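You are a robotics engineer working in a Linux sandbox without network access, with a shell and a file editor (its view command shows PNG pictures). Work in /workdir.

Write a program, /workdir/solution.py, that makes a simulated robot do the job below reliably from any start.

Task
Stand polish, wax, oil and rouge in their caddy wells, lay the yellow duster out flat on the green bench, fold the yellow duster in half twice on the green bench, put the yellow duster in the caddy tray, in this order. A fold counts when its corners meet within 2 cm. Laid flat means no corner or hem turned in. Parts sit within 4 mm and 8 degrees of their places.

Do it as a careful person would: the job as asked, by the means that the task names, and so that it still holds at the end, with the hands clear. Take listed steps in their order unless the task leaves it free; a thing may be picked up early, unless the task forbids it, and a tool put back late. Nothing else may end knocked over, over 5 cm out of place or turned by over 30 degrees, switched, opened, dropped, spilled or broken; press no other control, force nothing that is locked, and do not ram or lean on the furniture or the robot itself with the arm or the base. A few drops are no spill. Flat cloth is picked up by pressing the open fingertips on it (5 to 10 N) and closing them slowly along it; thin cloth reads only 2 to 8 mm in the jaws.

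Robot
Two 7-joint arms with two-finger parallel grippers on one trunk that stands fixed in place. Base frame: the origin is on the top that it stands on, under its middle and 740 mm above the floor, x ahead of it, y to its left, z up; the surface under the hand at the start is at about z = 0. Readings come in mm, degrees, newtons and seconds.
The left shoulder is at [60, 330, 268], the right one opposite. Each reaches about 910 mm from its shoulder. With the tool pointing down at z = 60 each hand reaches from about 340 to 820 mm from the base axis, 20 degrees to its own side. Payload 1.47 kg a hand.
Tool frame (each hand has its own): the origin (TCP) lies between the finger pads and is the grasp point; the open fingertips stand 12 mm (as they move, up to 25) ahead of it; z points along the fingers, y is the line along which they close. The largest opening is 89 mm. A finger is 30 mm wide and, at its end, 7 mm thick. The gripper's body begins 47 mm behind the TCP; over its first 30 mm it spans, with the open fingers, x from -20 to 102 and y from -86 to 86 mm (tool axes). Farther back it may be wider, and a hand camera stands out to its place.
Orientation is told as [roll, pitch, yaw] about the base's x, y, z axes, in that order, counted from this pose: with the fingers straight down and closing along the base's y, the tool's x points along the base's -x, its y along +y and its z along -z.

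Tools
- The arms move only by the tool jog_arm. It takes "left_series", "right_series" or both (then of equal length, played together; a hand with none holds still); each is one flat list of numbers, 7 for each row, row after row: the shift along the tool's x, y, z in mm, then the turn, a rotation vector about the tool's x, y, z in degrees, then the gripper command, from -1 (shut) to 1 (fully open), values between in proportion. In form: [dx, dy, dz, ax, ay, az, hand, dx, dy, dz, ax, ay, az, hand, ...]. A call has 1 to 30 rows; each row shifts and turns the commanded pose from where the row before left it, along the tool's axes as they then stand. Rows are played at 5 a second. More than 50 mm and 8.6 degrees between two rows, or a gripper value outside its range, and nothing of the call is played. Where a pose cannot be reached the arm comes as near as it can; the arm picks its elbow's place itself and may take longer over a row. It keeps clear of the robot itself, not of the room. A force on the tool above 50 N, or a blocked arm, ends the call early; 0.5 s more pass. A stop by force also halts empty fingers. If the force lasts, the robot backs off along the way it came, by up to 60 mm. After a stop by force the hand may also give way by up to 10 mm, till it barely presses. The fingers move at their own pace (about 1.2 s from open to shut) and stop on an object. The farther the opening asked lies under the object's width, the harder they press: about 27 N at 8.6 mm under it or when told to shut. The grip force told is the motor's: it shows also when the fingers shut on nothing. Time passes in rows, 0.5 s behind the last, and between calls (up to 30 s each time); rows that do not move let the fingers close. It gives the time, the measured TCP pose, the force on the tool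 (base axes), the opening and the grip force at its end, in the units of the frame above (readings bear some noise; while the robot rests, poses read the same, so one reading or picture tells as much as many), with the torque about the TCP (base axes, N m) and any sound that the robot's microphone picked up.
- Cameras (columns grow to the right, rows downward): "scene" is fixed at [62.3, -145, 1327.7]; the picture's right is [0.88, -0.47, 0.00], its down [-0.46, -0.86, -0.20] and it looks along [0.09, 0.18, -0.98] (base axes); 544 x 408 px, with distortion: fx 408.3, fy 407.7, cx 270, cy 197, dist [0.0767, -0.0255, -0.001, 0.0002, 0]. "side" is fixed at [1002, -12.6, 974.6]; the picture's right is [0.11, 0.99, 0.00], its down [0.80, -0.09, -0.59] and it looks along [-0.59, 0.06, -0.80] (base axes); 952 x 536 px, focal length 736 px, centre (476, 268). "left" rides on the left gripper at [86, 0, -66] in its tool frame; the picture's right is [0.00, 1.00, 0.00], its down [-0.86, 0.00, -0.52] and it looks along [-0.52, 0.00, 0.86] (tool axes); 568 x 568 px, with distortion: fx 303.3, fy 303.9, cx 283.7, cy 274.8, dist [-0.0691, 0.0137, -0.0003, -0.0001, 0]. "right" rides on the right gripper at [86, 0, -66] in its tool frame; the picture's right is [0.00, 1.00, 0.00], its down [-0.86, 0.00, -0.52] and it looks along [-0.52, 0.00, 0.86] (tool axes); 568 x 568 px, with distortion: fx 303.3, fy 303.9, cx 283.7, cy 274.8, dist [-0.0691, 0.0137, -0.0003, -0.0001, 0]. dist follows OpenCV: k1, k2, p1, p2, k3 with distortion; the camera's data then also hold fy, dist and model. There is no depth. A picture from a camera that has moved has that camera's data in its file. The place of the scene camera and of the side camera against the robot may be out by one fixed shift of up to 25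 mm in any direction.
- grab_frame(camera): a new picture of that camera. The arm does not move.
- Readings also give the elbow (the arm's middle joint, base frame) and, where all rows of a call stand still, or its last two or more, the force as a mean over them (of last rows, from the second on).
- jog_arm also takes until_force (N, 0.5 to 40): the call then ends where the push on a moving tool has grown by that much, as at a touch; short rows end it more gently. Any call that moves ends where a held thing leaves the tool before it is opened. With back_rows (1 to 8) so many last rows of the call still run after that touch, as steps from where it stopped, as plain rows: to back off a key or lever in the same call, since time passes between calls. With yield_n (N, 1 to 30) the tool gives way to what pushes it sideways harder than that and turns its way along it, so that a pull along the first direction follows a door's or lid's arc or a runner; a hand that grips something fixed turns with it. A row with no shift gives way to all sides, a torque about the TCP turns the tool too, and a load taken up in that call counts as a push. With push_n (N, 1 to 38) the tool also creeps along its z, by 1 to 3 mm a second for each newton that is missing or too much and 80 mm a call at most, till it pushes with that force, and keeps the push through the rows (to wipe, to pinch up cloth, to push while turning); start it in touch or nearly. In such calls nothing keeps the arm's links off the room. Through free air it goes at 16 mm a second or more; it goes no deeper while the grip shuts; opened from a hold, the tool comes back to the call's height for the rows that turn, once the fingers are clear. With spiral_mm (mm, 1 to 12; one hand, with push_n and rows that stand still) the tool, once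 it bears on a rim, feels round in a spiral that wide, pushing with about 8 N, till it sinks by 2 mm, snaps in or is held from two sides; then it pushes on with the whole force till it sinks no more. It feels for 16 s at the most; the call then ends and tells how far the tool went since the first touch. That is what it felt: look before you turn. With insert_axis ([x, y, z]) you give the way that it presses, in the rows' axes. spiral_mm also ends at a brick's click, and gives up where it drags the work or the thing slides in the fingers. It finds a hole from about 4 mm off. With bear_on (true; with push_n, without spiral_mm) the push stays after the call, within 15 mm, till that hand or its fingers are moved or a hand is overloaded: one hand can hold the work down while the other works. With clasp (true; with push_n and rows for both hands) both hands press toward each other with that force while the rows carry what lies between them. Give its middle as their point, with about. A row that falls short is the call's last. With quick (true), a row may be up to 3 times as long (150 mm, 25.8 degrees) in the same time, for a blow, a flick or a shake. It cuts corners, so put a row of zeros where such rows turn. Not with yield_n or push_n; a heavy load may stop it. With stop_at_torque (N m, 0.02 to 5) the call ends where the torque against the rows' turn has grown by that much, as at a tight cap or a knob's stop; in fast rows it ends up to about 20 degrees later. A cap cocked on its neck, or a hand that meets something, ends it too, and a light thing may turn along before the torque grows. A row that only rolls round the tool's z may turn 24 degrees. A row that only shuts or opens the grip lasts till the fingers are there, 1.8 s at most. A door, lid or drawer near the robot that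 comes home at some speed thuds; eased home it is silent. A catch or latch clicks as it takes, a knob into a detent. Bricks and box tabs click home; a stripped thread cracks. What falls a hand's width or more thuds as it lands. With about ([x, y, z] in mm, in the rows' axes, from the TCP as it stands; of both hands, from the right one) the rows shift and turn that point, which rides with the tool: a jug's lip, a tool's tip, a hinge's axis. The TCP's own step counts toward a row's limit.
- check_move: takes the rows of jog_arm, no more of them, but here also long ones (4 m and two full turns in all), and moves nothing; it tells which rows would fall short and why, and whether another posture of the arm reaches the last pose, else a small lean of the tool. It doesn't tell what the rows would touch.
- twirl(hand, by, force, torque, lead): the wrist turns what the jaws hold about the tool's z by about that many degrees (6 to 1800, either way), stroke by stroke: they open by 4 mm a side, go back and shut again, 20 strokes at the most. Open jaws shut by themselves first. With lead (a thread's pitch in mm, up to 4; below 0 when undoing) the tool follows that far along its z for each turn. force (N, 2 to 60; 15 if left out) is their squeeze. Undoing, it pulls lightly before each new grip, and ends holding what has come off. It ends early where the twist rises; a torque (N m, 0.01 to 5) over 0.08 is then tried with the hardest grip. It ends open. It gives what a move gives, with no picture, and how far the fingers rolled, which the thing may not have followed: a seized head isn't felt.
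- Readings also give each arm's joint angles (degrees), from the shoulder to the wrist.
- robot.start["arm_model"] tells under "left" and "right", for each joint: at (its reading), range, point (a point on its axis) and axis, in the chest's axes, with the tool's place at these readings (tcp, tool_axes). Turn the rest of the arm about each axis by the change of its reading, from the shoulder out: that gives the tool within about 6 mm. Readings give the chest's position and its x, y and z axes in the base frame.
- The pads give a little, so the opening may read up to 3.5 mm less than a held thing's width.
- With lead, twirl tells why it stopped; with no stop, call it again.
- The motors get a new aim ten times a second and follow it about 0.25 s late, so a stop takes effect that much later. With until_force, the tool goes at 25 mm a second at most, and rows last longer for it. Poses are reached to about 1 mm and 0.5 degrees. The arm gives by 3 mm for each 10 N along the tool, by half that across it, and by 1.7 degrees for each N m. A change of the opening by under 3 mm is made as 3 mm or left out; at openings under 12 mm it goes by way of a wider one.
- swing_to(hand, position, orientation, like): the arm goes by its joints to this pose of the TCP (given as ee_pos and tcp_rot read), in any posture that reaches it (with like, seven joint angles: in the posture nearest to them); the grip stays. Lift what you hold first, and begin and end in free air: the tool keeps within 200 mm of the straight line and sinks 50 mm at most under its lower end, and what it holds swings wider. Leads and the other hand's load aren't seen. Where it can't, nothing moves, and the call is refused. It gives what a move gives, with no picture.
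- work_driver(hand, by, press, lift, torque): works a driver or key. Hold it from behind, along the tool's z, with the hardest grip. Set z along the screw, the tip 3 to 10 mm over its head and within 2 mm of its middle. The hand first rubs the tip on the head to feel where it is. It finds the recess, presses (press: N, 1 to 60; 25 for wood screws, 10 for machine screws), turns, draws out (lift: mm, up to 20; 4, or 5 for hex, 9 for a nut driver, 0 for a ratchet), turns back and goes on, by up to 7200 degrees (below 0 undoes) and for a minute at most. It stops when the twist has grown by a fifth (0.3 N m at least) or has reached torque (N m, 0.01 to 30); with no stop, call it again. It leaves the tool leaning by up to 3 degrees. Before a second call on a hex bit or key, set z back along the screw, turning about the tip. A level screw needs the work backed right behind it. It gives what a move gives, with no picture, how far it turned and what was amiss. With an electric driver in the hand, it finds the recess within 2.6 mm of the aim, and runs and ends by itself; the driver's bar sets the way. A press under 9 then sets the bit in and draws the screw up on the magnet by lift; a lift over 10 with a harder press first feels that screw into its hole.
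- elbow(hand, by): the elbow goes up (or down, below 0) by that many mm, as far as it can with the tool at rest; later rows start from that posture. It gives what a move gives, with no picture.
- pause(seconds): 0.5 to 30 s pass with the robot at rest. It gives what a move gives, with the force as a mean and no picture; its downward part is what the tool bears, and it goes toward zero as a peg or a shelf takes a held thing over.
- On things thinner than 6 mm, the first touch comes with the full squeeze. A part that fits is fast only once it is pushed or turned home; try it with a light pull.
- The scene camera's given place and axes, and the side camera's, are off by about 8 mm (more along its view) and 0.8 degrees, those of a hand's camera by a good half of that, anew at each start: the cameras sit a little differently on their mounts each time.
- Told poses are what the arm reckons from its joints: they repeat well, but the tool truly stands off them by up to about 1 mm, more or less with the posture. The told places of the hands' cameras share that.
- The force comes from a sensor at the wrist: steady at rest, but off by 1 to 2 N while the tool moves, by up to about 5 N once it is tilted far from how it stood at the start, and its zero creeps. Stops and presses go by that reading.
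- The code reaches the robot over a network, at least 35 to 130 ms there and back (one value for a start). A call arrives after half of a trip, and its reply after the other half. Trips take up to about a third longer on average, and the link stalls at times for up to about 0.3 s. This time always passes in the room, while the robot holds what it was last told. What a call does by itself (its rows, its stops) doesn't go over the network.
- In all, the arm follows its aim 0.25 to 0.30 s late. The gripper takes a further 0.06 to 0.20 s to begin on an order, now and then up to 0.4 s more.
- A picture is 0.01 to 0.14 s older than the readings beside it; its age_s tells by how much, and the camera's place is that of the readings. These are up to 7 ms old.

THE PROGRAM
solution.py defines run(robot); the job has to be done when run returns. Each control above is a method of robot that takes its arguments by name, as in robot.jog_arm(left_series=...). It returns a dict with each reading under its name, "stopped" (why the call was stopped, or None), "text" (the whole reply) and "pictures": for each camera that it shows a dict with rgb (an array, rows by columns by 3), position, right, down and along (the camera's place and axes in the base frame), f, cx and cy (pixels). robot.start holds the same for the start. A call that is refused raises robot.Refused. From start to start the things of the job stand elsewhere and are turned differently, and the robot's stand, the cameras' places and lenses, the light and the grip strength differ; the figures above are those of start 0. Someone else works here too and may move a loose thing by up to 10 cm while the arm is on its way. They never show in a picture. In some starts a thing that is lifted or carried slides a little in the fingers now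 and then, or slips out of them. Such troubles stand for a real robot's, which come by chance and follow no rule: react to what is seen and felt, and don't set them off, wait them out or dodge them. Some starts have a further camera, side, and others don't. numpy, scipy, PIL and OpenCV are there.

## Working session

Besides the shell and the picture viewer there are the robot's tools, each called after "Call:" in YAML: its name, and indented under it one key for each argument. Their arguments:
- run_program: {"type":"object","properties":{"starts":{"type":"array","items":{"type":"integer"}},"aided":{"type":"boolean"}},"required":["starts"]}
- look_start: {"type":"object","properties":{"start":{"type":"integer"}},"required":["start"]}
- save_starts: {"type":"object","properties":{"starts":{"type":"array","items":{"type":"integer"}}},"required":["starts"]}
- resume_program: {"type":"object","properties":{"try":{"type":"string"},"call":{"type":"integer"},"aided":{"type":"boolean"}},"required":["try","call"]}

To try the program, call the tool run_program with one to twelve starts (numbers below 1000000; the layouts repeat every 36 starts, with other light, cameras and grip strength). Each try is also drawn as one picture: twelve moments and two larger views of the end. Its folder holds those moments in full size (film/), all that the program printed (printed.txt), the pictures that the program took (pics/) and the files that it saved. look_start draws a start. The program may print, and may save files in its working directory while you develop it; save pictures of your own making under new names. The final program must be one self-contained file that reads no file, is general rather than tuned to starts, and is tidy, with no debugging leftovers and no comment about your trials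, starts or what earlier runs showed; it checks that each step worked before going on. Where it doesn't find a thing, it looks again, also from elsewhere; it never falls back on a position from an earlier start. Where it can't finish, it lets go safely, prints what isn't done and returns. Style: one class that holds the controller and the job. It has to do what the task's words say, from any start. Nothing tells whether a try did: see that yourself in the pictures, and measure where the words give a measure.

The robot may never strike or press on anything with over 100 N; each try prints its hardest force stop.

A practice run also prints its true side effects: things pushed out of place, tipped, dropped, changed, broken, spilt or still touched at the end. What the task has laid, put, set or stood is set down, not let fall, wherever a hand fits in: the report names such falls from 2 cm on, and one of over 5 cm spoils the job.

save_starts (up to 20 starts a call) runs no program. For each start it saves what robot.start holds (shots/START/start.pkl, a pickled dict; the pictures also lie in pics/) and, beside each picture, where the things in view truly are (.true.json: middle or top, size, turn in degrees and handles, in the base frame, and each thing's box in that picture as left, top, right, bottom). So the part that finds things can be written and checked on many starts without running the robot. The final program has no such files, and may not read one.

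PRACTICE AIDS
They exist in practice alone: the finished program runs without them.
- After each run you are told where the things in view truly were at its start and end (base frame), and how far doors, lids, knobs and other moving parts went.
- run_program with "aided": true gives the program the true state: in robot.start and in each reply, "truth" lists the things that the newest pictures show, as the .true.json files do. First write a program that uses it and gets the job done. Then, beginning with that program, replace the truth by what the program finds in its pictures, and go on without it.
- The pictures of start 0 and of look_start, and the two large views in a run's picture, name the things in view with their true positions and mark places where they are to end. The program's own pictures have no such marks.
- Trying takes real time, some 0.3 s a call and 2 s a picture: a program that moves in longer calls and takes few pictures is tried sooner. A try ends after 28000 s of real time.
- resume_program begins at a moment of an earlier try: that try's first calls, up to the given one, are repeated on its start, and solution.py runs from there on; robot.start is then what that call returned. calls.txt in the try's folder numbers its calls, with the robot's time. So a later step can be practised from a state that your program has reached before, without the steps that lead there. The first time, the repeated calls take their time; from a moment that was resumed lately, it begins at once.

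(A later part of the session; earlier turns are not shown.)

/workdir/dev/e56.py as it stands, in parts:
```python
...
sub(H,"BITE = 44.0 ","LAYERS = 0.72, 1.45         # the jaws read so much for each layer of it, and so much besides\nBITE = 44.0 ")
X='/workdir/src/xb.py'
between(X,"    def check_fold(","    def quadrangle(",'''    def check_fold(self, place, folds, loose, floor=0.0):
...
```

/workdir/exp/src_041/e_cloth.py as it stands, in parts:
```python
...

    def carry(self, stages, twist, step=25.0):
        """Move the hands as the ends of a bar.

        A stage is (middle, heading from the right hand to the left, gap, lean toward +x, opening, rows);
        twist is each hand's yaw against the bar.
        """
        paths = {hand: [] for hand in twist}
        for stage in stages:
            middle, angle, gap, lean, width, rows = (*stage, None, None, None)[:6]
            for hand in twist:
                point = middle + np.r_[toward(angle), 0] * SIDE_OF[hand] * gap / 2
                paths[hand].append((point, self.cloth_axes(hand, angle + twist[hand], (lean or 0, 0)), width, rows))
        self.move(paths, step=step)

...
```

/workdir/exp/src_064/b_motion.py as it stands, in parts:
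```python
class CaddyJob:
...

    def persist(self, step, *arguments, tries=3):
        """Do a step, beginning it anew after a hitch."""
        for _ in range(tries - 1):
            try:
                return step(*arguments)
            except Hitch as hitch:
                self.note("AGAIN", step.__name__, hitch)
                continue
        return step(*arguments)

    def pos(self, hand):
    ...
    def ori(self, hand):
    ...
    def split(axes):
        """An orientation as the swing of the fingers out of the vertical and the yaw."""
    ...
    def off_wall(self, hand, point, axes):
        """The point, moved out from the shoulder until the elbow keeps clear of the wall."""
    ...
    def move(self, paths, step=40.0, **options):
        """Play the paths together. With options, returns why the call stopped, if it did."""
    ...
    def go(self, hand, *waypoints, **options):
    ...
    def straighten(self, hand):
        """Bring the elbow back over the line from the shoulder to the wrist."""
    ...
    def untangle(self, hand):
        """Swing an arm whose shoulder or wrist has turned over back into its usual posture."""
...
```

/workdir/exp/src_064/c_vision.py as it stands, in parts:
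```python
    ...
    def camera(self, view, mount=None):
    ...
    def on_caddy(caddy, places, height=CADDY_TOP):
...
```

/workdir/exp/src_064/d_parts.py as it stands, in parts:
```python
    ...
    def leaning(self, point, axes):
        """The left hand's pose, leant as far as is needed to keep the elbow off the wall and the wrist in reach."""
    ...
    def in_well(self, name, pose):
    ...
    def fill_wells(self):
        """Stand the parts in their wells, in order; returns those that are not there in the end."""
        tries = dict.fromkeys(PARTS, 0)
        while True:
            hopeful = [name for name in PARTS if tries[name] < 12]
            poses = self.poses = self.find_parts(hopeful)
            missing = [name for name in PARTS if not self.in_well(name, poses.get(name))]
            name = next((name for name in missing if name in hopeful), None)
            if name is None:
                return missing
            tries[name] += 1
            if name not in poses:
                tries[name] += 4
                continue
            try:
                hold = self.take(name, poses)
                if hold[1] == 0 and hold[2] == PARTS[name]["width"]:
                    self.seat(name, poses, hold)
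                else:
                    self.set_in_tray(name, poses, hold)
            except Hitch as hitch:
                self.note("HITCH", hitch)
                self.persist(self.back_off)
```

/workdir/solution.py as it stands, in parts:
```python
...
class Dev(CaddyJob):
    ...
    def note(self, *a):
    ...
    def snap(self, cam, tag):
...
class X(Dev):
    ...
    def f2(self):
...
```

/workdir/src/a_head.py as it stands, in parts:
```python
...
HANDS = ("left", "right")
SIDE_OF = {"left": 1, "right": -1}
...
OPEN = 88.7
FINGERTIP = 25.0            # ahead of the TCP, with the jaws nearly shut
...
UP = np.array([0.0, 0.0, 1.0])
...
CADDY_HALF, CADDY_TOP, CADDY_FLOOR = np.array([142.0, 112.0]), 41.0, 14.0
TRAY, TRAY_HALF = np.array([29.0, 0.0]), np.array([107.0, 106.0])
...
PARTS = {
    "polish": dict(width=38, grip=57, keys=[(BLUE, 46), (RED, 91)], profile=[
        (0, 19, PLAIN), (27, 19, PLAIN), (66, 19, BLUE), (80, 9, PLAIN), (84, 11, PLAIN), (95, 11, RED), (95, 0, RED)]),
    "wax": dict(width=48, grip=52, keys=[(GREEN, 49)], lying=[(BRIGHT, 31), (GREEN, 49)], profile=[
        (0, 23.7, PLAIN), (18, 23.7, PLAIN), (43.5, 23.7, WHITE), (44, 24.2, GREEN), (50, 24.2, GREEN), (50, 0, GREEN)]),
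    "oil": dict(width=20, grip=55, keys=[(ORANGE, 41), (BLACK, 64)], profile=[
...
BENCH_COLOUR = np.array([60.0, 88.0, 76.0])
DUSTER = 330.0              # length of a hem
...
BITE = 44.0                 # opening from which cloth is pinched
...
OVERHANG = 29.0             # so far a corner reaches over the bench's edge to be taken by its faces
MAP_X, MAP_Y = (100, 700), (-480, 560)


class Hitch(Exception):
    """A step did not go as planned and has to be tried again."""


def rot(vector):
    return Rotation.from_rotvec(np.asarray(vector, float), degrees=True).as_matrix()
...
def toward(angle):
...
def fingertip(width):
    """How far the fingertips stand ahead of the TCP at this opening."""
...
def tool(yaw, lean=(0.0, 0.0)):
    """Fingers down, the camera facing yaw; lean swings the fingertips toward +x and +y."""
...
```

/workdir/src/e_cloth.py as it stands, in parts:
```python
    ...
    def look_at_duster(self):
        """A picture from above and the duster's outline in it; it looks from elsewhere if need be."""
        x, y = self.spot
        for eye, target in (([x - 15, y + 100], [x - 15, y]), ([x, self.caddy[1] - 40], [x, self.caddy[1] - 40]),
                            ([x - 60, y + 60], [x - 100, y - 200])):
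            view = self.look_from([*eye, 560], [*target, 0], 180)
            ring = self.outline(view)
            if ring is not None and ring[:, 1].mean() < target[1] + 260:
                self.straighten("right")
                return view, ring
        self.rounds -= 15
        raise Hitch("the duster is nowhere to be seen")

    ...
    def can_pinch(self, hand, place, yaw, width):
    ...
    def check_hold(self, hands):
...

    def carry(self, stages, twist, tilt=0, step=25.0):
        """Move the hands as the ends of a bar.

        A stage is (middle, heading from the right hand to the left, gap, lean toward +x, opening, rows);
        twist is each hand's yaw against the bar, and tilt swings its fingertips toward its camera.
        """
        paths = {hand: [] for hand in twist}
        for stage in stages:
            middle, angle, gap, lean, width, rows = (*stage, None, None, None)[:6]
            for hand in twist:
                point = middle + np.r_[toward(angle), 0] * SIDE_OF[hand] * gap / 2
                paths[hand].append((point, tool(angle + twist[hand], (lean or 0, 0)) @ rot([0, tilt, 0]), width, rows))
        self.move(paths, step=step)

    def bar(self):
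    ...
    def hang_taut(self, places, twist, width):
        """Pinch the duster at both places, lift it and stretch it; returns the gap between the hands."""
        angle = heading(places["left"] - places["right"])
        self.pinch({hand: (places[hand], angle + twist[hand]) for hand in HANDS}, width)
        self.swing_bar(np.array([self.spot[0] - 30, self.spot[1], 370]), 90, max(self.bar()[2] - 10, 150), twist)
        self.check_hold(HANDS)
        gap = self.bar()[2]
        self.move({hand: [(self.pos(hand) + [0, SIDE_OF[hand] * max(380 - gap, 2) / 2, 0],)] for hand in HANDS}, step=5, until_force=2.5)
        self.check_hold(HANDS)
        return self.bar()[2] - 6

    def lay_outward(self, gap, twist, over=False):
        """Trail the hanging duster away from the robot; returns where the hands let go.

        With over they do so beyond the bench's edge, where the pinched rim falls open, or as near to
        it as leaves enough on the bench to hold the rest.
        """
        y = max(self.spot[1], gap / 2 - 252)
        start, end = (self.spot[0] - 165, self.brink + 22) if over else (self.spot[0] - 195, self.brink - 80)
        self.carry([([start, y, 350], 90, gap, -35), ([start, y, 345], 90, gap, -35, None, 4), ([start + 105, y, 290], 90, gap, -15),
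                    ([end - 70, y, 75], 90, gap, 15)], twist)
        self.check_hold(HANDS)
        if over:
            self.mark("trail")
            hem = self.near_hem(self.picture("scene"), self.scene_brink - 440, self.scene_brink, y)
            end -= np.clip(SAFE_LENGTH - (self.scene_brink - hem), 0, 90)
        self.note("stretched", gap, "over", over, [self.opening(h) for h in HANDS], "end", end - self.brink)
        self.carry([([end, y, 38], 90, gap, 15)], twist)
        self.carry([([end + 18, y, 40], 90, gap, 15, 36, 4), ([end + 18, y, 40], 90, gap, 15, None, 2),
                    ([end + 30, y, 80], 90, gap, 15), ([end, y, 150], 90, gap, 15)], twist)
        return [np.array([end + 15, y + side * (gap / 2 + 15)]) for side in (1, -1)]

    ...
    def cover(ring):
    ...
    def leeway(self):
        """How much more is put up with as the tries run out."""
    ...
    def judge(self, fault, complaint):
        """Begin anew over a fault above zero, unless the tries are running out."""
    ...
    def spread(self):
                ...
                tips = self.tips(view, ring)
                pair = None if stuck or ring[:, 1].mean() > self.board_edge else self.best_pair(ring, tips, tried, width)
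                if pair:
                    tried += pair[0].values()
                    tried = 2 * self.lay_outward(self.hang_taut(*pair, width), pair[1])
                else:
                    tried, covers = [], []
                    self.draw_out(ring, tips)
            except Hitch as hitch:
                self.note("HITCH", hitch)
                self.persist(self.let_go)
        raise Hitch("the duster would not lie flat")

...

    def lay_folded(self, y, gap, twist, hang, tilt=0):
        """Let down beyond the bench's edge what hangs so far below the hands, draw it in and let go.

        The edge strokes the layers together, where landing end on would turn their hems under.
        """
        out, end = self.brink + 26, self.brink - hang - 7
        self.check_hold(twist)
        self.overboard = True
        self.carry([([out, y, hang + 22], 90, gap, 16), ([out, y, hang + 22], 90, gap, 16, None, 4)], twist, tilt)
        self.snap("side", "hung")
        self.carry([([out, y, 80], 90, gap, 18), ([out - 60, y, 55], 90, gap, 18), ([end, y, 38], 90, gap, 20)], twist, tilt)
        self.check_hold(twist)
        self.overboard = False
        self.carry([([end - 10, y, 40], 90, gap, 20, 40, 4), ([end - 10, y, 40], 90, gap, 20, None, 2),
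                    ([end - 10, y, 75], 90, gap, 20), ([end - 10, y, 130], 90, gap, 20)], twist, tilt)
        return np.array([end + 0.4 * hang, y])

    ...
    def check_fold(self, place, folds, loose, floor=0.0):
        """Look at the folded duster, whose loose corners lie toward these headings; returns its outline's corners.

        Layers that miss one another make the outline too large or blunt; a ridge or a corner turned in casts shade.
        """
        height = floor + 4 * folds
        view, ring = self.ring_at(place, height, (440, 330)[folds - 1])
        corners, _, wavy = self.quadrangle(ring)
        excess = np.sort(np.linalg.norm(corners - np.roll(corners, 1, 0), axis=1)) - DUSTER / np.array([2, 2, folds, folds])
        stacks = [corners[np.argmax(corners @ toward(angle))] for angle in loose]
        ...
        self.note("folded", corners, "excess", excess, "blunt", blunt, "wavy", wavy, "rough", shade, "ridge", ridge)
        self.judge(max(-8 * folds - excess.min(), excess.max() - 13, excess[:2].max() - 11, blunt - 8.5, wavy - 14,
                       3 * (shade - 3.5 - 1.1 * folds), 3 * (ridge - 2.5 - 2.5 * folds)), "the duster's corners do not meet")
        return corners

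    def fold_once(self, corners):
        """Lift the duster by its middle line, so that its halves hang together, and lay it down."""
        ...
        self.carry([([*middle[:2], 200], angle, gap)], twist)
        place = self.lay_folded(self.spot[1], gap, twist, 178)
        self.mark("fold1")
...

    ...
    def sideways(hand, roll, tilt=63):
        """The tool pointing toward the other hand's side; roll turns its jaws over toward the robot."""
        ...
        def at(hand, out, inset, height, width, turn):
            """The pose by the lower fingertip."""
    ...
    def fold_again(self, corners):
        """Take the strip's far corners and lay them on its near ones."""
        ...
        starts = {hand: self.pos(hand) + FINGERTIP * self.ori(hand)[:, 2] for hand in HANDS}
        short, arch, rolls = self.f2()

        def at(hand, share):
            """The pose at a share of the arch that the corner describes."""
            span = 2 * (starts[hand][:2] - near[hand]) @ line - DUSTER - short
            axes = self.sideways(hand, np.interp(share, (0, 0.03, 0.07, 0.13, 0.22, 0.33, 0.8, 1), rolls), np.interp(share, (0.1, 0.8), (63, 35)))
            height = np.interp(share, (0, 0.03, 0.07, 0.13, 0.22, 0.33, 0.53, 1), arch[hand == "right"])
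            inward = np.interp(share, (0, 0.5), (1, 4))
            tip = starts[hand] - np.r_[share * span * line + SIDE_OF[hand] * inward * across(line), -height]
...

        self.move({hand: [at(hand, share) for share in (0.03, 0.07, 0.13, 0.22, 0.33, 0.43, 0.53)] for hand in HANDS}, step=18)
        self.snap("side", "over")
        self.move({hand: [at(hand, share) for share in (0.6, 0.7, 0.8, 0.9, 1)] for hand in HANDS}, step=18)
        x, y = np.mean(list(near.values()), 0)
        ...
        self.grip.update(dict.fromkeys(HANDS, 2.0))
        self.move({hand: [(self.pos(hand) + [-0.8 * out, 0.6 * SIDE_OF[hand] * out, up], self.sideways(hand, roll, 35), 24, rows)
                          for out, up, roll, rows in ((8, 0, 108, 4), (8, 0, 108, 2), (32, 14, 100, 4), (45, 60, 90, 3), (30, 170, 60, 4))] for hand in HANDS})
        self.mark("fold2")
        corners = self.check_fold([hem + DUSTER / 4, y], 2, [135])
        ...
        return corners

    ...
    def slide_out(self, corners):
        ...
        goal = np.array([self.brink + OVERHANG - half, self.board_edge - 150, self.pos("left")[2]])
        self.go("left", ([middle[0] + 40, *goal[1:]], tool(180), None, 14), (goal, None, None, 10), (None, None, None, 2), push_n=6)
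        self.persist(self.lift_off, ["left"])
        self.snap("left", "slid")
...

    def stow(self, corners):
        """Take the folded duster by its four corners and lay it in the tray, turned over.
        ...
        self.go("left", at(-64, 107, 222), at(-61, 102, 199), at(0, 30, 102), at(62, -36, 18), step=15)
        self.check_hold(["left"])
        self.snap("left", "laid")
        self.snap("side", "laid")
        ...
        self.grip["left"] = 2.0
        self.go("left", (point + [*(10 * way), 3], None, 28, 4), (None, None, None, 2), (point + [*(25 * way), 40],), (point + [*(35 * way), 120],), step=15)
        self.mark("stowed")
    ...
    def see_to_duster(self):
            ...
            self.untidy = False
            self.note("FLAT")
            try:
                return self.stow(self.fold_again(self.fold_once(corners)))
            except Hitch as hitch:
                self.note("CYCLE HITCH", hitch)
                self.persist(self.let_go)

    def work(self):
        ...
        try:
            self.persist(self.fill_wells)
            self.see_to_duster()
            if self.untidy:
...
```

View /workdir/viz/n3.png

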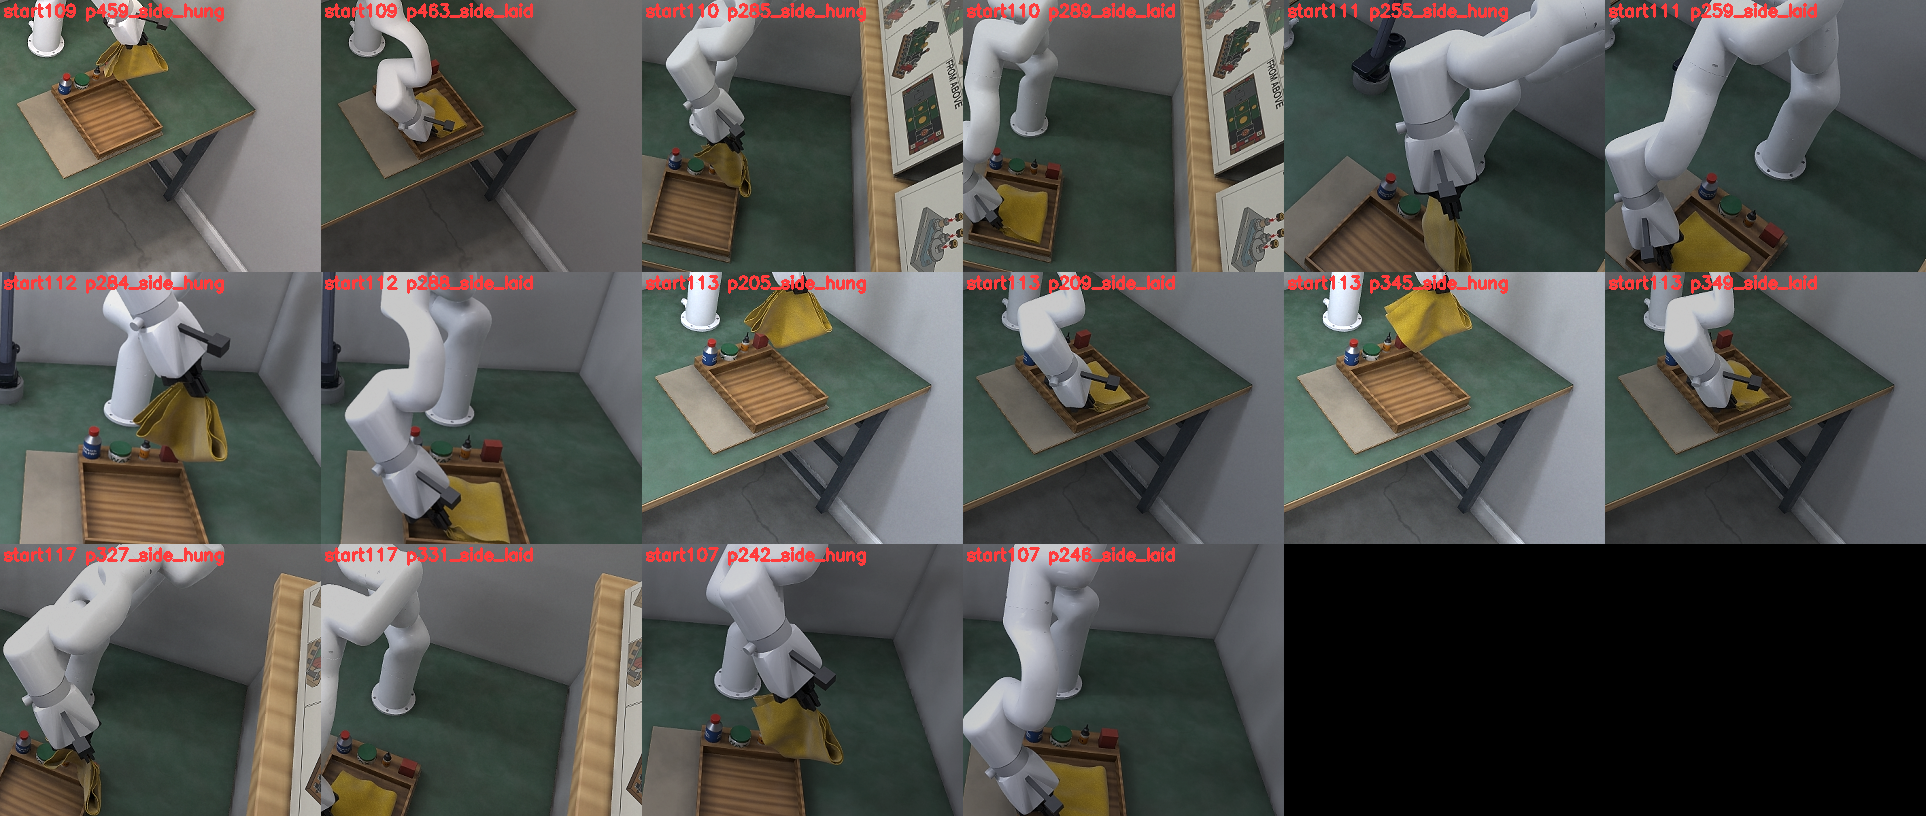

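```bash
cd /workdir; mkdir -p exp/src_068 && cp src/*.py exp/src_068/; cat > /tmp/e1.py <<'E'
import re
P='/workdir/src/'
def sub(f,a,b,n=1):
    s=open(P+f).read(); assert s.count(a)>=1,(f,a); assert n==0 or s.count(a)==n,(f,a,s.count(a)); open(P+f,'w').write(s.replace(a,b))
H,B,V,C,D,E='a_head.py b_motion.py c_vision.py c2_parts.py d_parts.py e_cloth.py'.split()
sub(H,'''

class Hitch(Exception):
    """A step did not go as planned and has to be tried again."""
''','''
# What is raised when a step did not go as planned, or a picture makes no sense.
HITCH = RuntimeError, ValueError
''')
sub(H,'''MAP_X, MAP_Y = (100, 700), (-480, 560)
''','''MAP_X, MAP_Y = (100, 700), (-480, 560)

# The arch that the corners describe in the second fold: shares of the way, with their height and the jaws' roll there.
ARCH_SHARES = 0, 0.03, 0.07, 0.13, 0.22, 0.33, 0.53, 0.8, 1
ARCH_HEIGHTS = {"left": (0, 20, 36, 54, 71, 85, 99, 49, 12), "right": (0, 18, 32, 46, 58, 68, 79, 40.5, 12)}
ARCH_ROLLS = 18, 40, 62, 86, 108, 120, 121, 122, 108
SPINE = 22.0                # length of cloth that the bend of that fold takes up
''')
for f in (B,D,E):
    s=open(P+f).read().replace('raise Hitch(','raise RuntimeError(').replace('except Hitch as','except HITCH as'); open(P+f,'w').write(s)
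sub(B,'''    def persist(self, step, *arguments, tries=3):
        """Do a step, beginning it anew after a hitch."""
        for _ in range(tries - 1):
            try:
                return step(*arguments)
            except HITCH as hitch:
                self.note("AGAIN", step.__name__, hitch)
                continue
        return step(*arguments)
''','''    def report(self, news):
        print(f"{self.now['t']:5.0f} s: {news}")

    def persist(self, step, *arguments):
        """Do a step, beginning it anew after a hitch, twice at most."""
        for _ in range(2):
            try:
                return step(*arguments)
            except HITCH as hitch:
                self.report(hitch)
        return step(*arguments)
''')
sub(D,'''                self.note("HITCH", hitch)
''','''                self.report(hitch)
''')
sub(E,'''                self.note("HITCH", hitch)
''','''                self.report(hitch)
''')
sub(E,'''                self.note("CYCLE HITCH", hitch)
''','''                self.report(f"{hitch}; the duster is spread anew")
''')
sub(E,'''            self.note("FLAT")
            try:
                return self.stow(self.fold_again(self.fold_once(corners)))
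''','''            self.report("the duster lies flat")
            try:
                for step, state in ((self.fold_once, "folded once"), (self.fold_again, "folded twice"), (self.stow, "in the tray")):
                    corners = step(corners)
                    self.report(f"the duster is {state}")
                return
''')
sub(E,'''            raise RuntimeError("the duster is not within the tray")
''','''            raise RuntimeError("the duster is not within the tray")
        return corners
''')
sub(E,'''                self.straighten("right")
''','''                self.untangle("right")
                self.straighten("right")
''')
sub(E,'def carry(self, stages, twist, tilt=0, step=25.0):','def carry(self, stages, twist, step=25.0):')
sub(E,"twist is each hand's yaw against the bar, and tilt swings its fingertips toward its camera.","twist is each hand's yaw against the bar.")
sub(E,"(lean or 0, 0)) @ rot([0, tilt, 0]), width","(lean or 0, 0)), width")
sub(E,'''    def lay_folded(self, y, gap, twist, hang, tilt=0):
        """Let down beyond the bench's edge what hangs so far below the hands, draw it in and let go.
''','''    def lay_folded(self, gap, twist):
        """Let the hanging halves down beyond the bench's edge, draw them in and let go; returns where they lie.
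''')
sub(E,'''        out, end = self.brink + 26, self.brink - hang - 7
''','''        y, hang = self.spot[1], DUSTER / 2 + 13
        out, end = self.brink + 26, self.brink - hang - 7
''')
sub(E,'], twist, tilt)','], twist)',3)
sub(E,'''        self.snap("side", "hung")
        self.carry([([out, y, 80]''','''        self.check_hold(twist)
        self.carry([([out, y, 80]''')
sub(E,'self.lay_folded(self.spot[1], gap, twist, 178)','self.lay_folded(gap, twist)')
sub(E,'''        self.judge(max(-8 * folds - excess.min(), excess.max() - 13, excess[:2].max() - 11, blunt - 8.5, wavy - 14,
                       3 * (shade - 3.5 - 1.1 * folds), 3 * (ridge - 2.5 - 2.5 * folds)), "the duster's corners do not meet")
''','''        apart = max(excess.max() - 13, excess[:2].max() - 11, blunt - 6.5 - 2 * folds, 3 * (shade - 5.4 + 0.8 * folds))
        self.judge(apart, "the duster's corners do not meet")
        self.judge(max(-2 - 8 * folds - excess.min(), wavy - 14, 3 * (ridge - 2 - 3 * folds)), "the folded duster is rumpled")
''')
sub(E,'''        short, arch, rolls = self.f2()
''','')
sub(E,'''- DUSTER - short
            axes = self.sideways(hand, np.interp(share, (0, 0.03, 0.07, 0.13, 0.22, 0.33, 0.8, 1), rolls), np.interp(share, (0.1, 0.8), (63, 35)))
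            height = np.interp(share, (0, 0.03, 0.07, 0.13, 0.22, 0.33, 0.53, 1), arch[hand == "right"])
''','''- DUSTER - SPINE
            axes = self.sideways(hand, np.interp(share, ARCH_SHARES, ARCH_ROLLS), np.interp(share, (0.1, 0.8), (63, 35)))
            height = np.interp(share, ARCH_SHARES, ARCH_HEIGHTS[hand])
''')
sub(E,'''        self.snap("side", "over")
''','''        self.check_hold(HANDS)
''')
sub(E,'''        self.snap("side", "hung")
        self.snap("left", "hung")
''','''        self.check_hold(["left"])
''')
sub(E,'''            self.persist(self.fill_wells)
''','''            self.persist(self.fill_wells)
''')
sub(D,'''        """Stand the parts in their wells, in order; returns those that are not there in the end."""''','''        """Stand the parts in their wells, in order, looking anew after every grip."""''')
sub(D,'''            missing = [name for name in PARTS if not self.in_well(name, poses.get(name))]
            name = next((name for name in missing if name in hopeful), None)
            if name is None:
                return missing
''','''            name = next((name for name in hopeful if not self.in_well(name, poses.get(name))), None)
            if name is None:
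                return
''')
E
python3 /tmp/e1.py && cat > final.sh <<'E'
#!/bin/bash
cd /workdir; (cd src; cat a_head.py b_motion.py c_vision.py c2_parts.py d_parts.py e_cloth.py f_run.py) | grep -vE '^\s*self\.(note|mark|snap)\(' > solution.py
python3 -c "import ast;ast.parse(open('/workdir/solution.py').read())"
E
chmod +x final.sh; ./final.sh; wc -l solution.py; awk 'length>132{print FILENAME":"FNR": "$0}' src/{a_head,b_motion,c_vision,c2_parts,d_parts,e_cloth}.py | grep -v "self.note("; python3 -m black --version; python3 -m autopep8 --version
```

```text
1517 solution.py
src/c_vision.py:15:             self.balance[camera] = (BENCH_COLOUR / np.median(colours[redness < 1.15 * np.percentile(redness, 12)], 0)).astype(np.float32)
src/c_vision.py:136:         fine, coarse = (cv2.GaussianBlur(light * inside, (0, 0), blur) / (cv2.GaussianBlur(inside, (0, 0), blur) + 1e-6) for blur in (1.5, 8))
src/c2_parts.py:37:         return np.array([np.column_stack([radius * section, np.full(len(section), height)]) for height, radius in rings]), np.array(paints)
src/c2_parts.py:50:         beyond = [np.pad(shown, ((1, 0), (0, 0)))[:-1], np.roll(shown, -1, 1), np.pad(shown, ((0, 1), (0, 0)))[1:], np.roll(shown, 1, 1)]
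src/c2_parts.py:115:         return [(np.array([xs[i], ys[k], heights[0]]), keys[0][1]) for i, k in sorted(peaks, key=lambda peak: -odds[tuple(peak)])[:4]]
src/c2_parts.py:126:             seeds = [(place - along * axes[:, 2], axes) for place, along in self.key_places(views, name, lying) for axes in stances[lying]]
src/d_parts.py:23:         stands = [([400, -60, 420], [380, 180, 30], 90), ([560, 230, 410], [370, 190, 30], 180), ([400, 420, 420], [390, 200, 30], 270)]
src/d_parts.py:25:             stands += [([380, 260, 520], [380, 400, 30], 90), ([380, 120, 480], [380, -60, 30], 270), ([350, 150, 480], [420, 120, 30], 30)]
src/d_parts.py:100:             gap = min(self.clearance(point, axes, width + 15, others), 3 + self.clearance(point, axes, 200, self.surface(name, pose)),
src/d_parts.py:104:             cost = 30 * regrips + 8 * max(6 - gap, 0) - min(gap, 20) + 0.02 * roll + 0.3 * max(roll - 130, 0) + 0.1 * tilt + self.rng.uniform(0, 2)
src/d_parts.py:116:         way = max(toward(np.arange(0, 360, 30)).T, key=lambda way: sum(tree.query(body[:, :2] + far * way)[0].min() for far in (6, 14, 24)))
src/d_parts.py:118:         axes = min((tool(heading(pose[1][:, 2]) + turn) for turn in (0, 180)), key=lambda axes: abs(self.roll_at("left", point, axes)))
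src/d_parts.py:142:         sweep = np.array([[[x, side * y, FINGERTIP] for x in range(-18, 19, 4)] for y in width / 2 + np.arange(4, 23, 3) for side in (1, -1)])
src/d_parts.py:209:         self.go("left", (None, None, min(width + 16, OPEN), 4), (point + 8 * UP,), self.leaning(clear, axes), self.leaning(clear + 40 * UP, axes), step=20)
src/d_parts.py:250:             axes = tool(self.caddy[2] + (90 if standing or pitch > 0 else 270)) @ rot([0, pitch - (0 if standing else 90 * np.sign(pitch)), 0])
src/e_cloth.py:47:         self.move({hand: [([*place, floor[hand] + fingertip(width) + 5],)] for hand, (place, _) in grips.items()}, step=4, until_force=6)
src/e_cloth.py:77:             self.move({hand: [(self.off_wall(hand, [*(self.pos(hand) + shift)[:2], z], self.ori(hand)),) for z in heights] for hand in holding})
src/e_cloth.py:82:         self.move({hand: [(self.off_wall(hand, [*self.pos(hand)[:2], max(self.pos(hand)[2], 170)], self.ori(hand)),)] for hand in HANDS},
src/e_cloth.py:175:         grips += [(point + unit(ring.mean(0) - point) * 40, yaw) for point in self.rng.permutation(ring)[:30] for yaw in (180, 90, 270)]
src/e_cloth.py:177:         hand, place, yaw = next(((hand, *grip) for grip in grips for hand in hands if self.can_pinch(hand, *grip, BITE)), (None,) * 3)
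src/e_cloth.py:186:         self.go(hand, ([*np.add(start, end) / 2, 200],), ([*end, FINGERTIP + 10],), (None, None, BITE + 10, 4), ([*end, 150],), step=25)
src/e_cloth.py:195:         self.move({hand: [(self.pos(hand) + [0, SIDE_OF[hand] * max(380 - gap, 2) / 2, 0],)] for hand in HANDS}, step=5, until_force=2.5)
src/e_cloth.py:207:         self.carry([([start, y, 350], 90, gap, -35), ([start, y, 345], 90, gap, -35, None, 4), ([start + 105, y, 290], 90, gap, -15),
src/e_cloth.py:232:         worth = {name: length[name] - 2 * blunt[ends].sum() - 25 * last[-2:].count(name) + self.rng.uniform(0, 15) for name, ends in hems.items()}
src/e_cloth.py:234:         places = {hand: self.corner_grip(ring, *corners[hems[name]][::SIDE_OF[hand]], width, 44 if length[name] > 270 else 14) for hand in HANDS}
src/e_cloth.py:274:         return on_bench and self.cover(ring) > 1 and max(DUSTER - 4 - sides.min(), blunt - 10.5, wavy - 12, rough - 7.5) < self.leeway() / 4
src/e_cloth.py:388:         """Turn the strip to the left and slide it until one end reaches over the bench's edge; returns its near corners and its direction."""
src/e_cloth.py:399:             centres = np.linspace(middle, [goal[0] - 25, middle[1]], len(turns) + 1)[1:] if len(turns) > 3 else [middle] * len(turns)
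src/e_cloth.py:401:                               for centre, turn in (*zip(centres, turns), (goal, 180), (goal, 180))] for hand in HANDS}, step=11, push_n=8)
src/e_cloth.py:423:             return [self.brink + out, edges[hand] - side * inset, height] + axes @ [0, side * width / 2, -fingertip(width)], axes, width
src/e_cloth.py:433:             self.move({hand: [(self.pos(hand) + [20, 20 * SIDE_OF[hand], -10],), at(hand, 40, -30, -40, OPEN, -20)] for hand in edges}, step=10, yield_n=10)
src/e_cloth.py:469:                           for out, up, roll, rows in ((8, 0, 108, 4), (8, 0, 108, 2), (32, 14, 100, 4), (45, 60, 90, 3), (30, 170, 60, 4))] for hand in HANDS})
src/e_cloth.py:502:             return self.off_wall("left", self.on_caddy(self.caddy, TRAY + [x, y], CADDY_FLOOR + height) - FINGERTIP * axes[:, 2], axes), axes
src/e_cloth.py:505:         self.go("left", (point + [-10, -10, 50],), ([*(point[:2] - 80), 260], tool(180) @ rot([0, 28, 0])), (point * [0, 1, 0] + [500, 0, 310], axes),
src/e_cloth.py:514:         self.go("left", (point + [*(10 * way), 3], None, 28, 4), (None, None, None, 2), (point + [*(25 * way), 40],), (point + [*(35 * way), 120],), step=15)
python3.13: No module named black
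python3.13: No module named autopep8
```

```bash
cd /workdir; cp solution.py /tmp/before_wrap.py; cat > /tmp/e2.py <<'E'
P='/workdir/src/'
def sub(f,a,b,n=1):
    s=open(P+f).read(); assert s.count(a)==n,(f,a,s.count(a)); open(P+f,'w').write(s.replace(a,b))
H,B,V,C,D,E='a_head.py b_motion.py c_vision.py c2_parts.py d_parts.py e_cloth.py'.split()
sub(V,'''            self.balance[camera] = (BENCH_COLOUR / np.median(colours[redness < 1.15 * np.percentile(redness, 12)], 0)).astype(np.float32)
''','''            bench = np.median(colours[redness < 1.15 * np.percentile(redness, 12)], 0)
            self.balance[camera] = (BENCH_COLOUR / bench).astype(np.float32)
''')
sub(V,'''(0, 0), blur) + 1e-6) for blur in (1.5, 8))''','''(0, 0), blur) + 1e-6)
                        for blur in (1.5, 8))''')
sub(C,'''        return np.array([np.column_stack([radius * section, np.full(len(section), height)]) for height, radius in rings]), np.array(paints)
''','''        rings = [np.column_stack([radius * section, np.full(len(section), height)]) for height, radius in rings]
        return np.array(rings), np.array(paints)
''')
sub(C,'''np.roll(shown, -1, 1), np.pad(shown, ((0, 1), (0, 0)))[1:]''','''np.roll(shown, -1, 1),
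                  np.pad(shown, ((0, 1), (0, 0)))[1:]''')
sub(C,'''        return [(np.array([xs[i], ys[k], heights[0]]), keys[0][1]) for i, k in sorted(peaks, key=lambda peak: -odds[tuple(peak)])[:4]]
''','''        peaks = sorted(peaks, key=lambda peak: -odds[tuple(peak)])[:4]
        return [(np.array([xs[i], ys[k], heights[0]]), keys[0][1]) for i, k in peaks]
''')
sub(C,'''seeds = [(place - along * axes[:, 2], axes) for place''','''seeds = [(place - along * axes[:, 2], axes)
                     for place''')
sub(D,'''[370, 190, 30], 180), ([400, 420, 420]''','''[370, 190, 30], 180),
                  ([400, 420, 420]''')
sub(D,'''[380, -60, 30], 270), ([350, 150, 480]''','''[380, -60, 30], 270),
                       ([350, 150, 480]''')
sub(D,'''width + 15, others), 3 + self.clearance''','''width + 15, others),
                      3 + self.clearance''')
sub(D,'''            cost = 30 * regrips + 8 * max(6 - gap, 0) - min(gap, 20) + 0.02 * roll + 0.3 * max(roll - 130, 0) + 0.1 * tilt + self.rng.uniform(0, 2)
            plans.append((cost, spin, pitch, gap))
''','''            cost = 30 * regrips + 8 * max(6 - gap, 0) - min(gap, 20) + 0.02 * roll + 0.3 * max(roll - 130, 0) + 0.1 * tilt
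            plans.append((cost + self.rng.uniform(0, 2), spin, pitch, gap))
''')
sub(D,'''max(toward(np.arange(0, 360, 30)).T, key=''','''max(toward(np.arange(0, 360, 30)).T,
                  key=''')
sub(D,'''for turn in (0, 180)), key=lambda axes''','''for turn in (0, 180)),
                   key=lambda axes''')
sub(D,'''for x in range(-18, 19, 4)] for y in''','''for x in range(-18, 19, 4)]
                          for y in''')
sub(D,'''(point + 8 * UP,), self.leaning(clear, axes)''','''(point + 8 * UP,),
                self.leaning(clear, axes)''')
sub(D,'''            axes = tool(self.caddy[2] + (90 if standing or pitch > 0 else 270)) @ rot([0, pitch - (0 if standing else 90 * np.sign(pitch)), 0])
''','''            yaw = self.caddy[2] + (90 if standing or pitch > 0 else 270)
            axes = tool(yaw) @ rot([0, pitch - (0 if standing else 90 * np.sign(pitch)), 0])
''')
sub(E,'''for hand, (place, _) in grips.items()}, step=4, until_force=6)''','''for hand, (place, _) in grips.items()},
                  step=4, until_force=6)''')
sub(E,'''self.ori(hand)),) for z in heights] for hand in holding})''','''self.ori(hand)),) for z in heights]
                       for hand in holding})''')
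sub(E,'''self.ori(hand)),)] for hand in HANDS},
                  yield_n=30)''','''self.ori(hand)),)]
                   for hand in HANDS}, yield_n=30)''')
sub(E,'''* 40, yaw) for point in self.rng''','''* 40, yaw)
                  for point in self.rng''')
sub(E,'''        hand, place, yaw = next(((hand, *grip) for grip in grips for hand in hands if self.can_pinch(hand, *grip, BITE)), (None,) * 3)
''','''        choices = ((hand, *grip) for grip in grips for hand in hands if self.can_pinch(hand, *grip, BITE))
        hand, place, yaw = next(choices, (None, None, None))
''')
sub(E,'''([*end, FINGERTIP + 10],), (None, None, BITE + 10, 4)''','''([*end, FINGERTIP + 10],),
                (None, None, BITE + 10, 4)''')
sub(E,'''for hand in HANDS}, step=5, until_force=2.5)''','''for hand in HANDS},
                  step=5, until_force=2.5)''')
sub(E,'''90, gap, -35, None, 4), ([start + 105, y, 290], 90, gap, -15),
                    ([end''','''90, gap, -35, None, 4),
                    ([start + 105, y, 290], 90, gap, -15), ([end''')
sub(E,'''self.rng.uniform(0, 15) for name, ends''','''self.rng.uniform(0, 15)
                 for name, ends''')
sub(E,'''44 if length[name] > 270 else 14) for hand''','''44 if length[name] > 270 else 14)
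                  for hand''')
sub(E,'''        return on_bench and self.cover(ring) > 1 and max(DUSTER - 4 - sides.min(), blunt - 10.5, wavy - 12, rough - 7.5) < self.leeway() / 4
''','''        fault = max(DUSTER - 4 - sides.min(), blunt - 10.5, wavy - 12, rough - 7.5)
        return on_bench and self.cover(ring) > 1 and fault < self.leeway() / 4
''')
sub(E,'''"""Turn the strip to the left and slide it until one end reaches over the bench's edge; returns its near corners and its direction."""''',
'''"""Turn the strip and slide it until one end reaches over the bench's edge; returns its near corners and its direction."""''')
sub(E,'''            centres = np.linspace(middle, [goal[0] - 25, middle[1]], len(turns) + 1)[1:] if len(turns) > 3 else [middle] * len(turns)
            self.move({hand: [([*(centre + (12 + 105 * SIDE_OF[hand]) * toward(turn)), self.pos(hand)[2]], tool(turn))
                              for centre, turn in (*zip(centres, turns), (goal, 180), (goal, 180))] for hand in HANDS}, step=11, push_n=8)
''','''            centres = np.linspace(middle, [goal[0] - 25, middle[1]] if len(turns) > 3 else middle, len(turns) + 1)[1:]
            stages = *zip(centres, turns), (goal, 180), (goal, 180)
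            self.move({hand: [([*(centre + (12 + 105 * SIDE_OF[hand]) * toward(turn)), self.pos(hand)[2]], tool(turn))
                              for centre, turn in stages] for hand in HANDS}, step=11, push_n=8)
''')
sub(E,'''            return [self.brink + out, edges[hand] - side * inset, height] + axes @ [0, side * width / 2, -fingertip(width)], axes, width
''','''            tip = np.array([self.brink + out, edges[hand] - side * inset, height])
            return tip + axes @ [0, side * width / 2, -fingertip(width)], axes, width
''')
sub(E,'''at(hand, 40, -30, -40, OPEN, -20)] for hand in edges}''','''at(hand, 40, -30, -40, OPEN, -20)]
                       for hand in edges}''')
sub(E,'''        self.move({hand: [(self.pos(hand) + [-0.8 * out, 0.6 * SIDE_OF[hand] * out, up], self.sideways(hand, roll, 35), 24, rows)
                          for out, up, roll, rows in ((8, 0, 108, 4), (8, 0, 108, 2), (32, 14, 100, 4), (45, 60, 90, 3), (30, 170, 60, 4))] for hand in HANDS})
''','''        retreat = (8, 0, 108, 4), (8, 0, 108, 2), (32, 14, 100, 4), (45, 60, 90, 3), (30, 170, 60, 4)
        self.move({hand: [(self.pos(hand) + [-0.8 * out, 0.6 * SIDE_OF[hand] * out, up], self.sideways(hand, roll, 35), 24, rows)
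                          for out, up, roll, rows in retreat] for hand in HANDS})
''')
sub(E,'''            return self.off_wall("left", self.on_caddy(self.caddy, TRAY + [x, y], CADDY_FLOOR + height) - FINGERTIP * axes[:, 2], axes), axes
''','''            tip = self.on_caddy(self.caddy, TRAY + [x, y], CADDY_FLOOR + height)
            return self.off_wall("left", tip - FINGERTIP * axes[:, 2], axes), axes
''')
sub(E,'''rot([0, 28, 0])), (point * [0, 1, 0] + [500, 0, 310], axes),
                at(-35''','''rot([0, 28, 0])),
                ([500, point[1], 310], axes), at(-35''')
sub(E,'''(None, None, None, 2), (point + [*(25 * way), 40],)''','''(None, None, None, 2),
                (point + [*(25 * way), 40],)''')
E
python3 /tmp/e2.py && ./final.sh; awk 'length>132{print FNR": "$0}' solution.py; sed -n '/def check_fold/,$p' solution.py
```

```text
    def check_fold(self, place, folds, loose, floor=0.0):
        """Look at the folded duster, whose loose corners lie toward these headings; returns its outline's corners.

        Layers that miss one another make the outline too large or blunt; a ridge or a corner turned in casts shade.
        """
        height = floor + 4 * folds
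        view, ring = self.ring_at(place, height, (440, 330)[folds - 1])
        corners, _, wavy = self.quadrangle(ring)
        excess = np.sort(np.linalg.norm(corners - np.roll(corners, 1, 0), axis=1)) - DUSTER / np.array([2, 2, folds, folds])
        stacks = [corners[np.argmax(corners @ toward(angle))] for angle in loose]
        blunt = max(np.linalg.norm(ring - stack, axis=1).min() for stack in stacks)
        shade = max(self.roughness(view, ring, height, 10 * folds - 3, stack) for stack in stacks)
        ridge = self.roughness(view, ring, height, 2 + 9 * folds)
        apart = max(excess.max() - 13, excess[:2].max() - 11, blunt - 6.5 - 2 * folds, 3 * (shade - 5.4 + 0.8 * folds))
        self.judge(apart, "the duster's corners do not meet")
        self.judge(max(-2 - 8 * folds - excess.min(), wavy - 14, 3 * (ridge - 2 - 3 * folds)), "the folded duster is rumpled")
        return corners

    def fold_once(self, corners):
        """Lift the duster by its middle line, so that its halves hang together, and lay it down."""
        ends = self.midline(corners, toward(90))
        line, twist = unit(ends[0] - ends[1]), {"left": 180, "right": 0}
        self.pinch({hand: (end - SIDE_OF[hand] * 14 * line, heading(line) + twist[hand]) for hand, end in zip(HANDS, ends)}, 52)
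        middle, angle, gap = self.bar()
        self.carry([([*middle[:2], 200], angle, gap)], twist)
        place = self.lay_folded(gap, twist)
        return self.check_fold(place, 1, (45, -45))

    def turn_strip(self, corners):
        """Turn the strip and slide it until one end reaches over the bench's edge; returns its near corners and its direction."""
        near, far = self.midline(corners, toward(90))
        half = np.linalg.norm(near - far) / 2 - 1
        goal = np.array([self.brink + OVERHANG - half, self.board_edge - 115])
        for _ in range(3):
            line = unit(near - far)
            middle, angle = near - half * line, heading(line) % 360
            if abs(angle - 180) < 2.5 and np.all(np.abs(middle - goal) < [5, 20]):
                return sorted(corners[np.argsort(corners[:, 0])[:2]], key=lambda corner: -corner[1]), -line
            self.press({hand: (middle + (12 + 105 * SIDE_OF[hand]) * line, angle) for hand in HANDS}, 80, 8)
            turns = np.linspace(angle, 180, 2 + int(abs(180 - angle) // 8))[1:]
            centres = np.linspace(middle, [goal[0] - 25, middle[1]] if len(turns) > 3 else middle, len(turns) + 1)[1:]
            stages = *zip(centres, turns), (goal, 180), (goal, 180)
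            self.move({hand: [([*(centre + (12 + 105 * SIDE_OF[hand]) * toward(turn)), self.pos(hand)[2]], tool(turn))
                              for centre, turn in stages] for hand in HANDS}, step=11, push_n=8)
            self.persist(self.lift_off, HANDS)
            self.move({"right": [([480, -300, 200],)], "left": [([*self.pos("left")[:2], 200],)]})
            view, ring = self.ring_at(goal, 4, 440)
            corners = self.quadrangle(ring)[0]
            rough = self.roughness(view, np.minimum(ring, [self.brink - 10, np.inf]), 4, 7)
            self.judge(3 * (rough - 5.6), "the duster's layers have slid on each other")
            near, far = self.midline(corners, toward(180))
        raise RuntimeError("the folded duster would not slide to the bench's edge")

    @staticmethod
    def sideways(hand, roll, tilt=63):
        """The tool pointing toward the other hand's side; roll turns its jaws over toward the robot."""
        return rot([0, 0, -15 * SIDE_OF[hand]]) @ tool(180 - SIDE_OF[hand] * roll, (0, -SIDE_OF[hand] * tilt))

    def take_corners(self, edges, layers, roll):
        """Take overhanging corners by their faces, the lower finger coming up from beneath; edges are their y."""
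        def at(hand, out, inset, height, width, turn):
            """The pose by the lower fingertip."""
            side, axes = SIDE_OF[hand], self.sideways(hand, turn)
            tip = np.array([self.brink + out, edges[hand] - side * inset, height])
            return tip + axes @ [0, side * width / 2, -fingertip(width)], axes, width

        self.move({hand: [at(hand, 30, -30, 110, OPEN, 0), at(hand, 34, -14, 20, OPEN, -20)] for hand in edges})
        for hand in edges:
            self.straighten(hand)
        for out in (20, 25):
            scoop = (34, -14, -56, OPEN, -20), (out, 40, -56, OPEN, -20), (out, 40, -28, 70, -20), (out + 1, 36, 0, 40, 0)
            if not self.move({hand: [(*at(hand, *stage), 1) for stage in scoop] for hand in edges}, step=10, until_force=12):
                break
            self.move({hand: [(self.pos(hand) + [20, 20 * SIDE_OF[hand], -10],), at(hand, 40, -30, -40, OPEN, -20)]
                       for hand in edges}, step=10, yield_n=10)
        else:
            raise RuntimeError("a hand met something at the bench's edge")
        self.move({hand: [(*at(hand, out + 1 - roll / 9, 36, roll / 4, width, roll), 3) for width in (20, 0, 0)] for hand in edges})
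        self.check_hold(edges)
        self.judge(2 * max(np.polyval(LAYERS, layers - 0.7) - self.opening(hand) for hand in edges), "the jaws have missed a layer")

    def fold_again(self, corners):
        """Take the strip's far corners and lay them on its near ones."""
        near, line = self.turn_strip(corners)
        near = dict(zip(HANDS, near))
        self.take_corners({hand: (near[hand] + DUSTER * line)[1] for hand in HANDS}, 2, 18)
        starts = {hand: self.pos(hand) + FINGERTIP * self.ori(hand)[:, 2] for hand in HANDS}

        def at(hand, share):
            """The pose at a share of the arch that the corner describes."""
            span = 2 * (starts[hand][:2] - near[hand]) @ line - DUSTER - SPINE
            axes = self.sideways(hand, np.interp(share, ARCH_SHARES, ARCH_ROLLS), np.interp(share, (0.1, 0.8), (63, 35)))
            height = np.interp(share, ARCH_SHARES, ARCH_HEIGHTS[hand])
            inward = np.interp(share, (0, 0.5), (1, 4))
            tip = starts[hand] - np.r_[share * span * line + SIDE_OF[hand] * inward * across(line), -height]
            return tip - FINGERTIP * axes[:, 2], axes

        self.move({hand: [at(hand, share) for share in (0.03, 0.07, 0.13, 0.22, 0.33, 0.43, 0.53)] for hand in HANDS}, step=18)
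        self.check_hold(HANDS)
        self.move({hand: [at(hand, share) for share in (0.6, 0.7, 0.8, 0.9, 1)] for hand in HANDS}, step=18)
        x, y = np.mean(list(near.values()), 0)
        self.check_hold(HANDS)
        hem = self.near_hem(self.picture(), x - 70, x + 20, y)
        self.grip.update(dict.fromkeys(HANDS, 2.0))
        retreat = (8, 0, 108, 4), (8, 0, 108, 2), (32, 14, 100, 4), (45, 60, 90, 3), (30, 170, 60, 4)
        self.move({hand: [(self.pos(hand) + [-0.8 * out, 0.6 * SIDE_OF[hand] * out, up], self.sideways(hand, roll, 35), 24, rows)
                          for out, up, roll, rows in retreat] for hand in HANDS})
        corners = self.check_fold([hem + DUSTER / 4, y], 2, [135])
        self.judge(abs(np.sort(corners[:, 0])[2:].mean() - hem - DUSTER / 2) - 11, "the second fold is not in the middle")
        return corners

    # ---------------------------------------------------------------- putting it in the tray

    def slide_out(self, corners):
        """Turn the folded duster and slide it until its loose hems reach over the bench's edge; returns y of its four corners."""
        middle = corners.mean(0)
        diagonal = corners[np.argmax(corners @ toward(135))] - middle
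        half = np.linalg.norm(diagonal) / np.sqrt(2)
        self.press({"left": (middle, 135 + heading(diagonal))}, 80, 6)
        goal = np.array([self.brink + OVERHANG - half, self.board_edge - 150, self.pos("left")[2]])
        self.go("left", ([middle[0] + 40, *goal[1:]], tool(180), None, 14), (goal, None, None, 10), (None, None, None, 2), push_n=6)
        self.persist(self.lift_off, ["left"])
        return goal[1] + half

    def stow(self, corners):
        """Take the folded duster by its four corners and lay it in the tray, turned over.

        Laying it down draws the upper layers back, which makes up for what the last fold took from the other half.
        """
        self.persist(self.survey)
        self.take_corners({"left": self.slide_out(corners)}, 4, 0)
        way, middle = toward(315 + self.caddy[2]), self.on_caddy(self.caddy, TRAY)[:2]
        axes = tool(heading(way) - 90, -22 * way) @ rot([0, 28, 0])

        def at(x, y, height):
            """The pose by the fingertips over the tray, with the duster's diagonal hanging from them."""
            tip = self.on_caddy(self.caddy, TRAY + [x, y], CADDY_FLOOR + height)
            return self.off_wall("left", tip - FINGERTIP * axes[:, 2], axes), axes

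        point = self.pos("left")
        self.go("left", (point + [-10, -10, 50],), ([*(point[:2] - 80), 260], tool(180) @ rot([0, 28, 0])),
                ([500, point[1], 310], axes), at(-35, 62, 275), at(-47, 85, 250), (None, None, None, 3), step=25)
        self.check_hold(["left"])
        self.go("left", at(-64, 107, 222), at(-61, 102, 199), at(0, 30, 102), at(62, -36, 18), step=15)
        self.check_hold(["left"])
        point = self.pos("left")
        self.grip["left"] = 2.0
        self.go("left", (point + [*(10 * way), 3], None, 28, 4), (None, None, None, 2),
                (point + [*(25 * way), 40],), (point + [*(35 * way), 120],), step=15)
        corners = self.check_fold(middle, 2, [-45], CADDY_FLOOR)
        if np.any(np.abs((corners - middle) @ rot([0, 0, self.caddy[2]])[:2, :2]) > TRAY_HALF + 4):
            raise RuntimeError("the duster is not within the tray")
        return corners

    # ---------------------------------------------------------------- the job

    def see_to_duster(self):
        """Spread, fold and stow the duster, beginning anew whenever a step comes out badly."""
        self.persist(self.measure_bench)
        while True:
            corners = self.quadrangle(self.spread())[0]
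            self.untidy = False
            self.report("the duster lies flat")
            try:
                for step, state in ((self.fold_once, "folded once"), (self.fold_again, "folded twice"), (self.stow, "in the tray")):
                    corners = step(corners)
                    self.report(f"the duster is {state}")
                return
            except HITCH as hitch:
                self.report(f"{hitch}; the duster is spread anew")
                self.persist(self.let_go)

    def work(self):
        """Do the job; returns what is left undone."""
        undone = []
        try:
            self.persist(self.fill_wells)
            self.see_to_duster()
            if self.untidy:
                undone.append("the duster is in the tray, but its corners may not meet")
        except HITCH as hitch:
            undone.append(f"the duster is not folded in the tray: {hitch}")
        try:
            self.persist(self.let_go)
            poses = self.persist(self.find_parts, PARTS)
            undone += [f"the {name} is not in its well" for name in PARTS if not self.in_well(name, poses.get(name))]
            self.move({hand: [self.park(hand)] for hand in HANDS})
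        except HITCH as hitch:
            undone.append(f"the parts could not be checked: {hitch}")
        return undone


def run(robot):
    undone = CaddyJob(robot).work()
    print("Not done: " + "; ".join(undone) if undone else "The job is done.")
```

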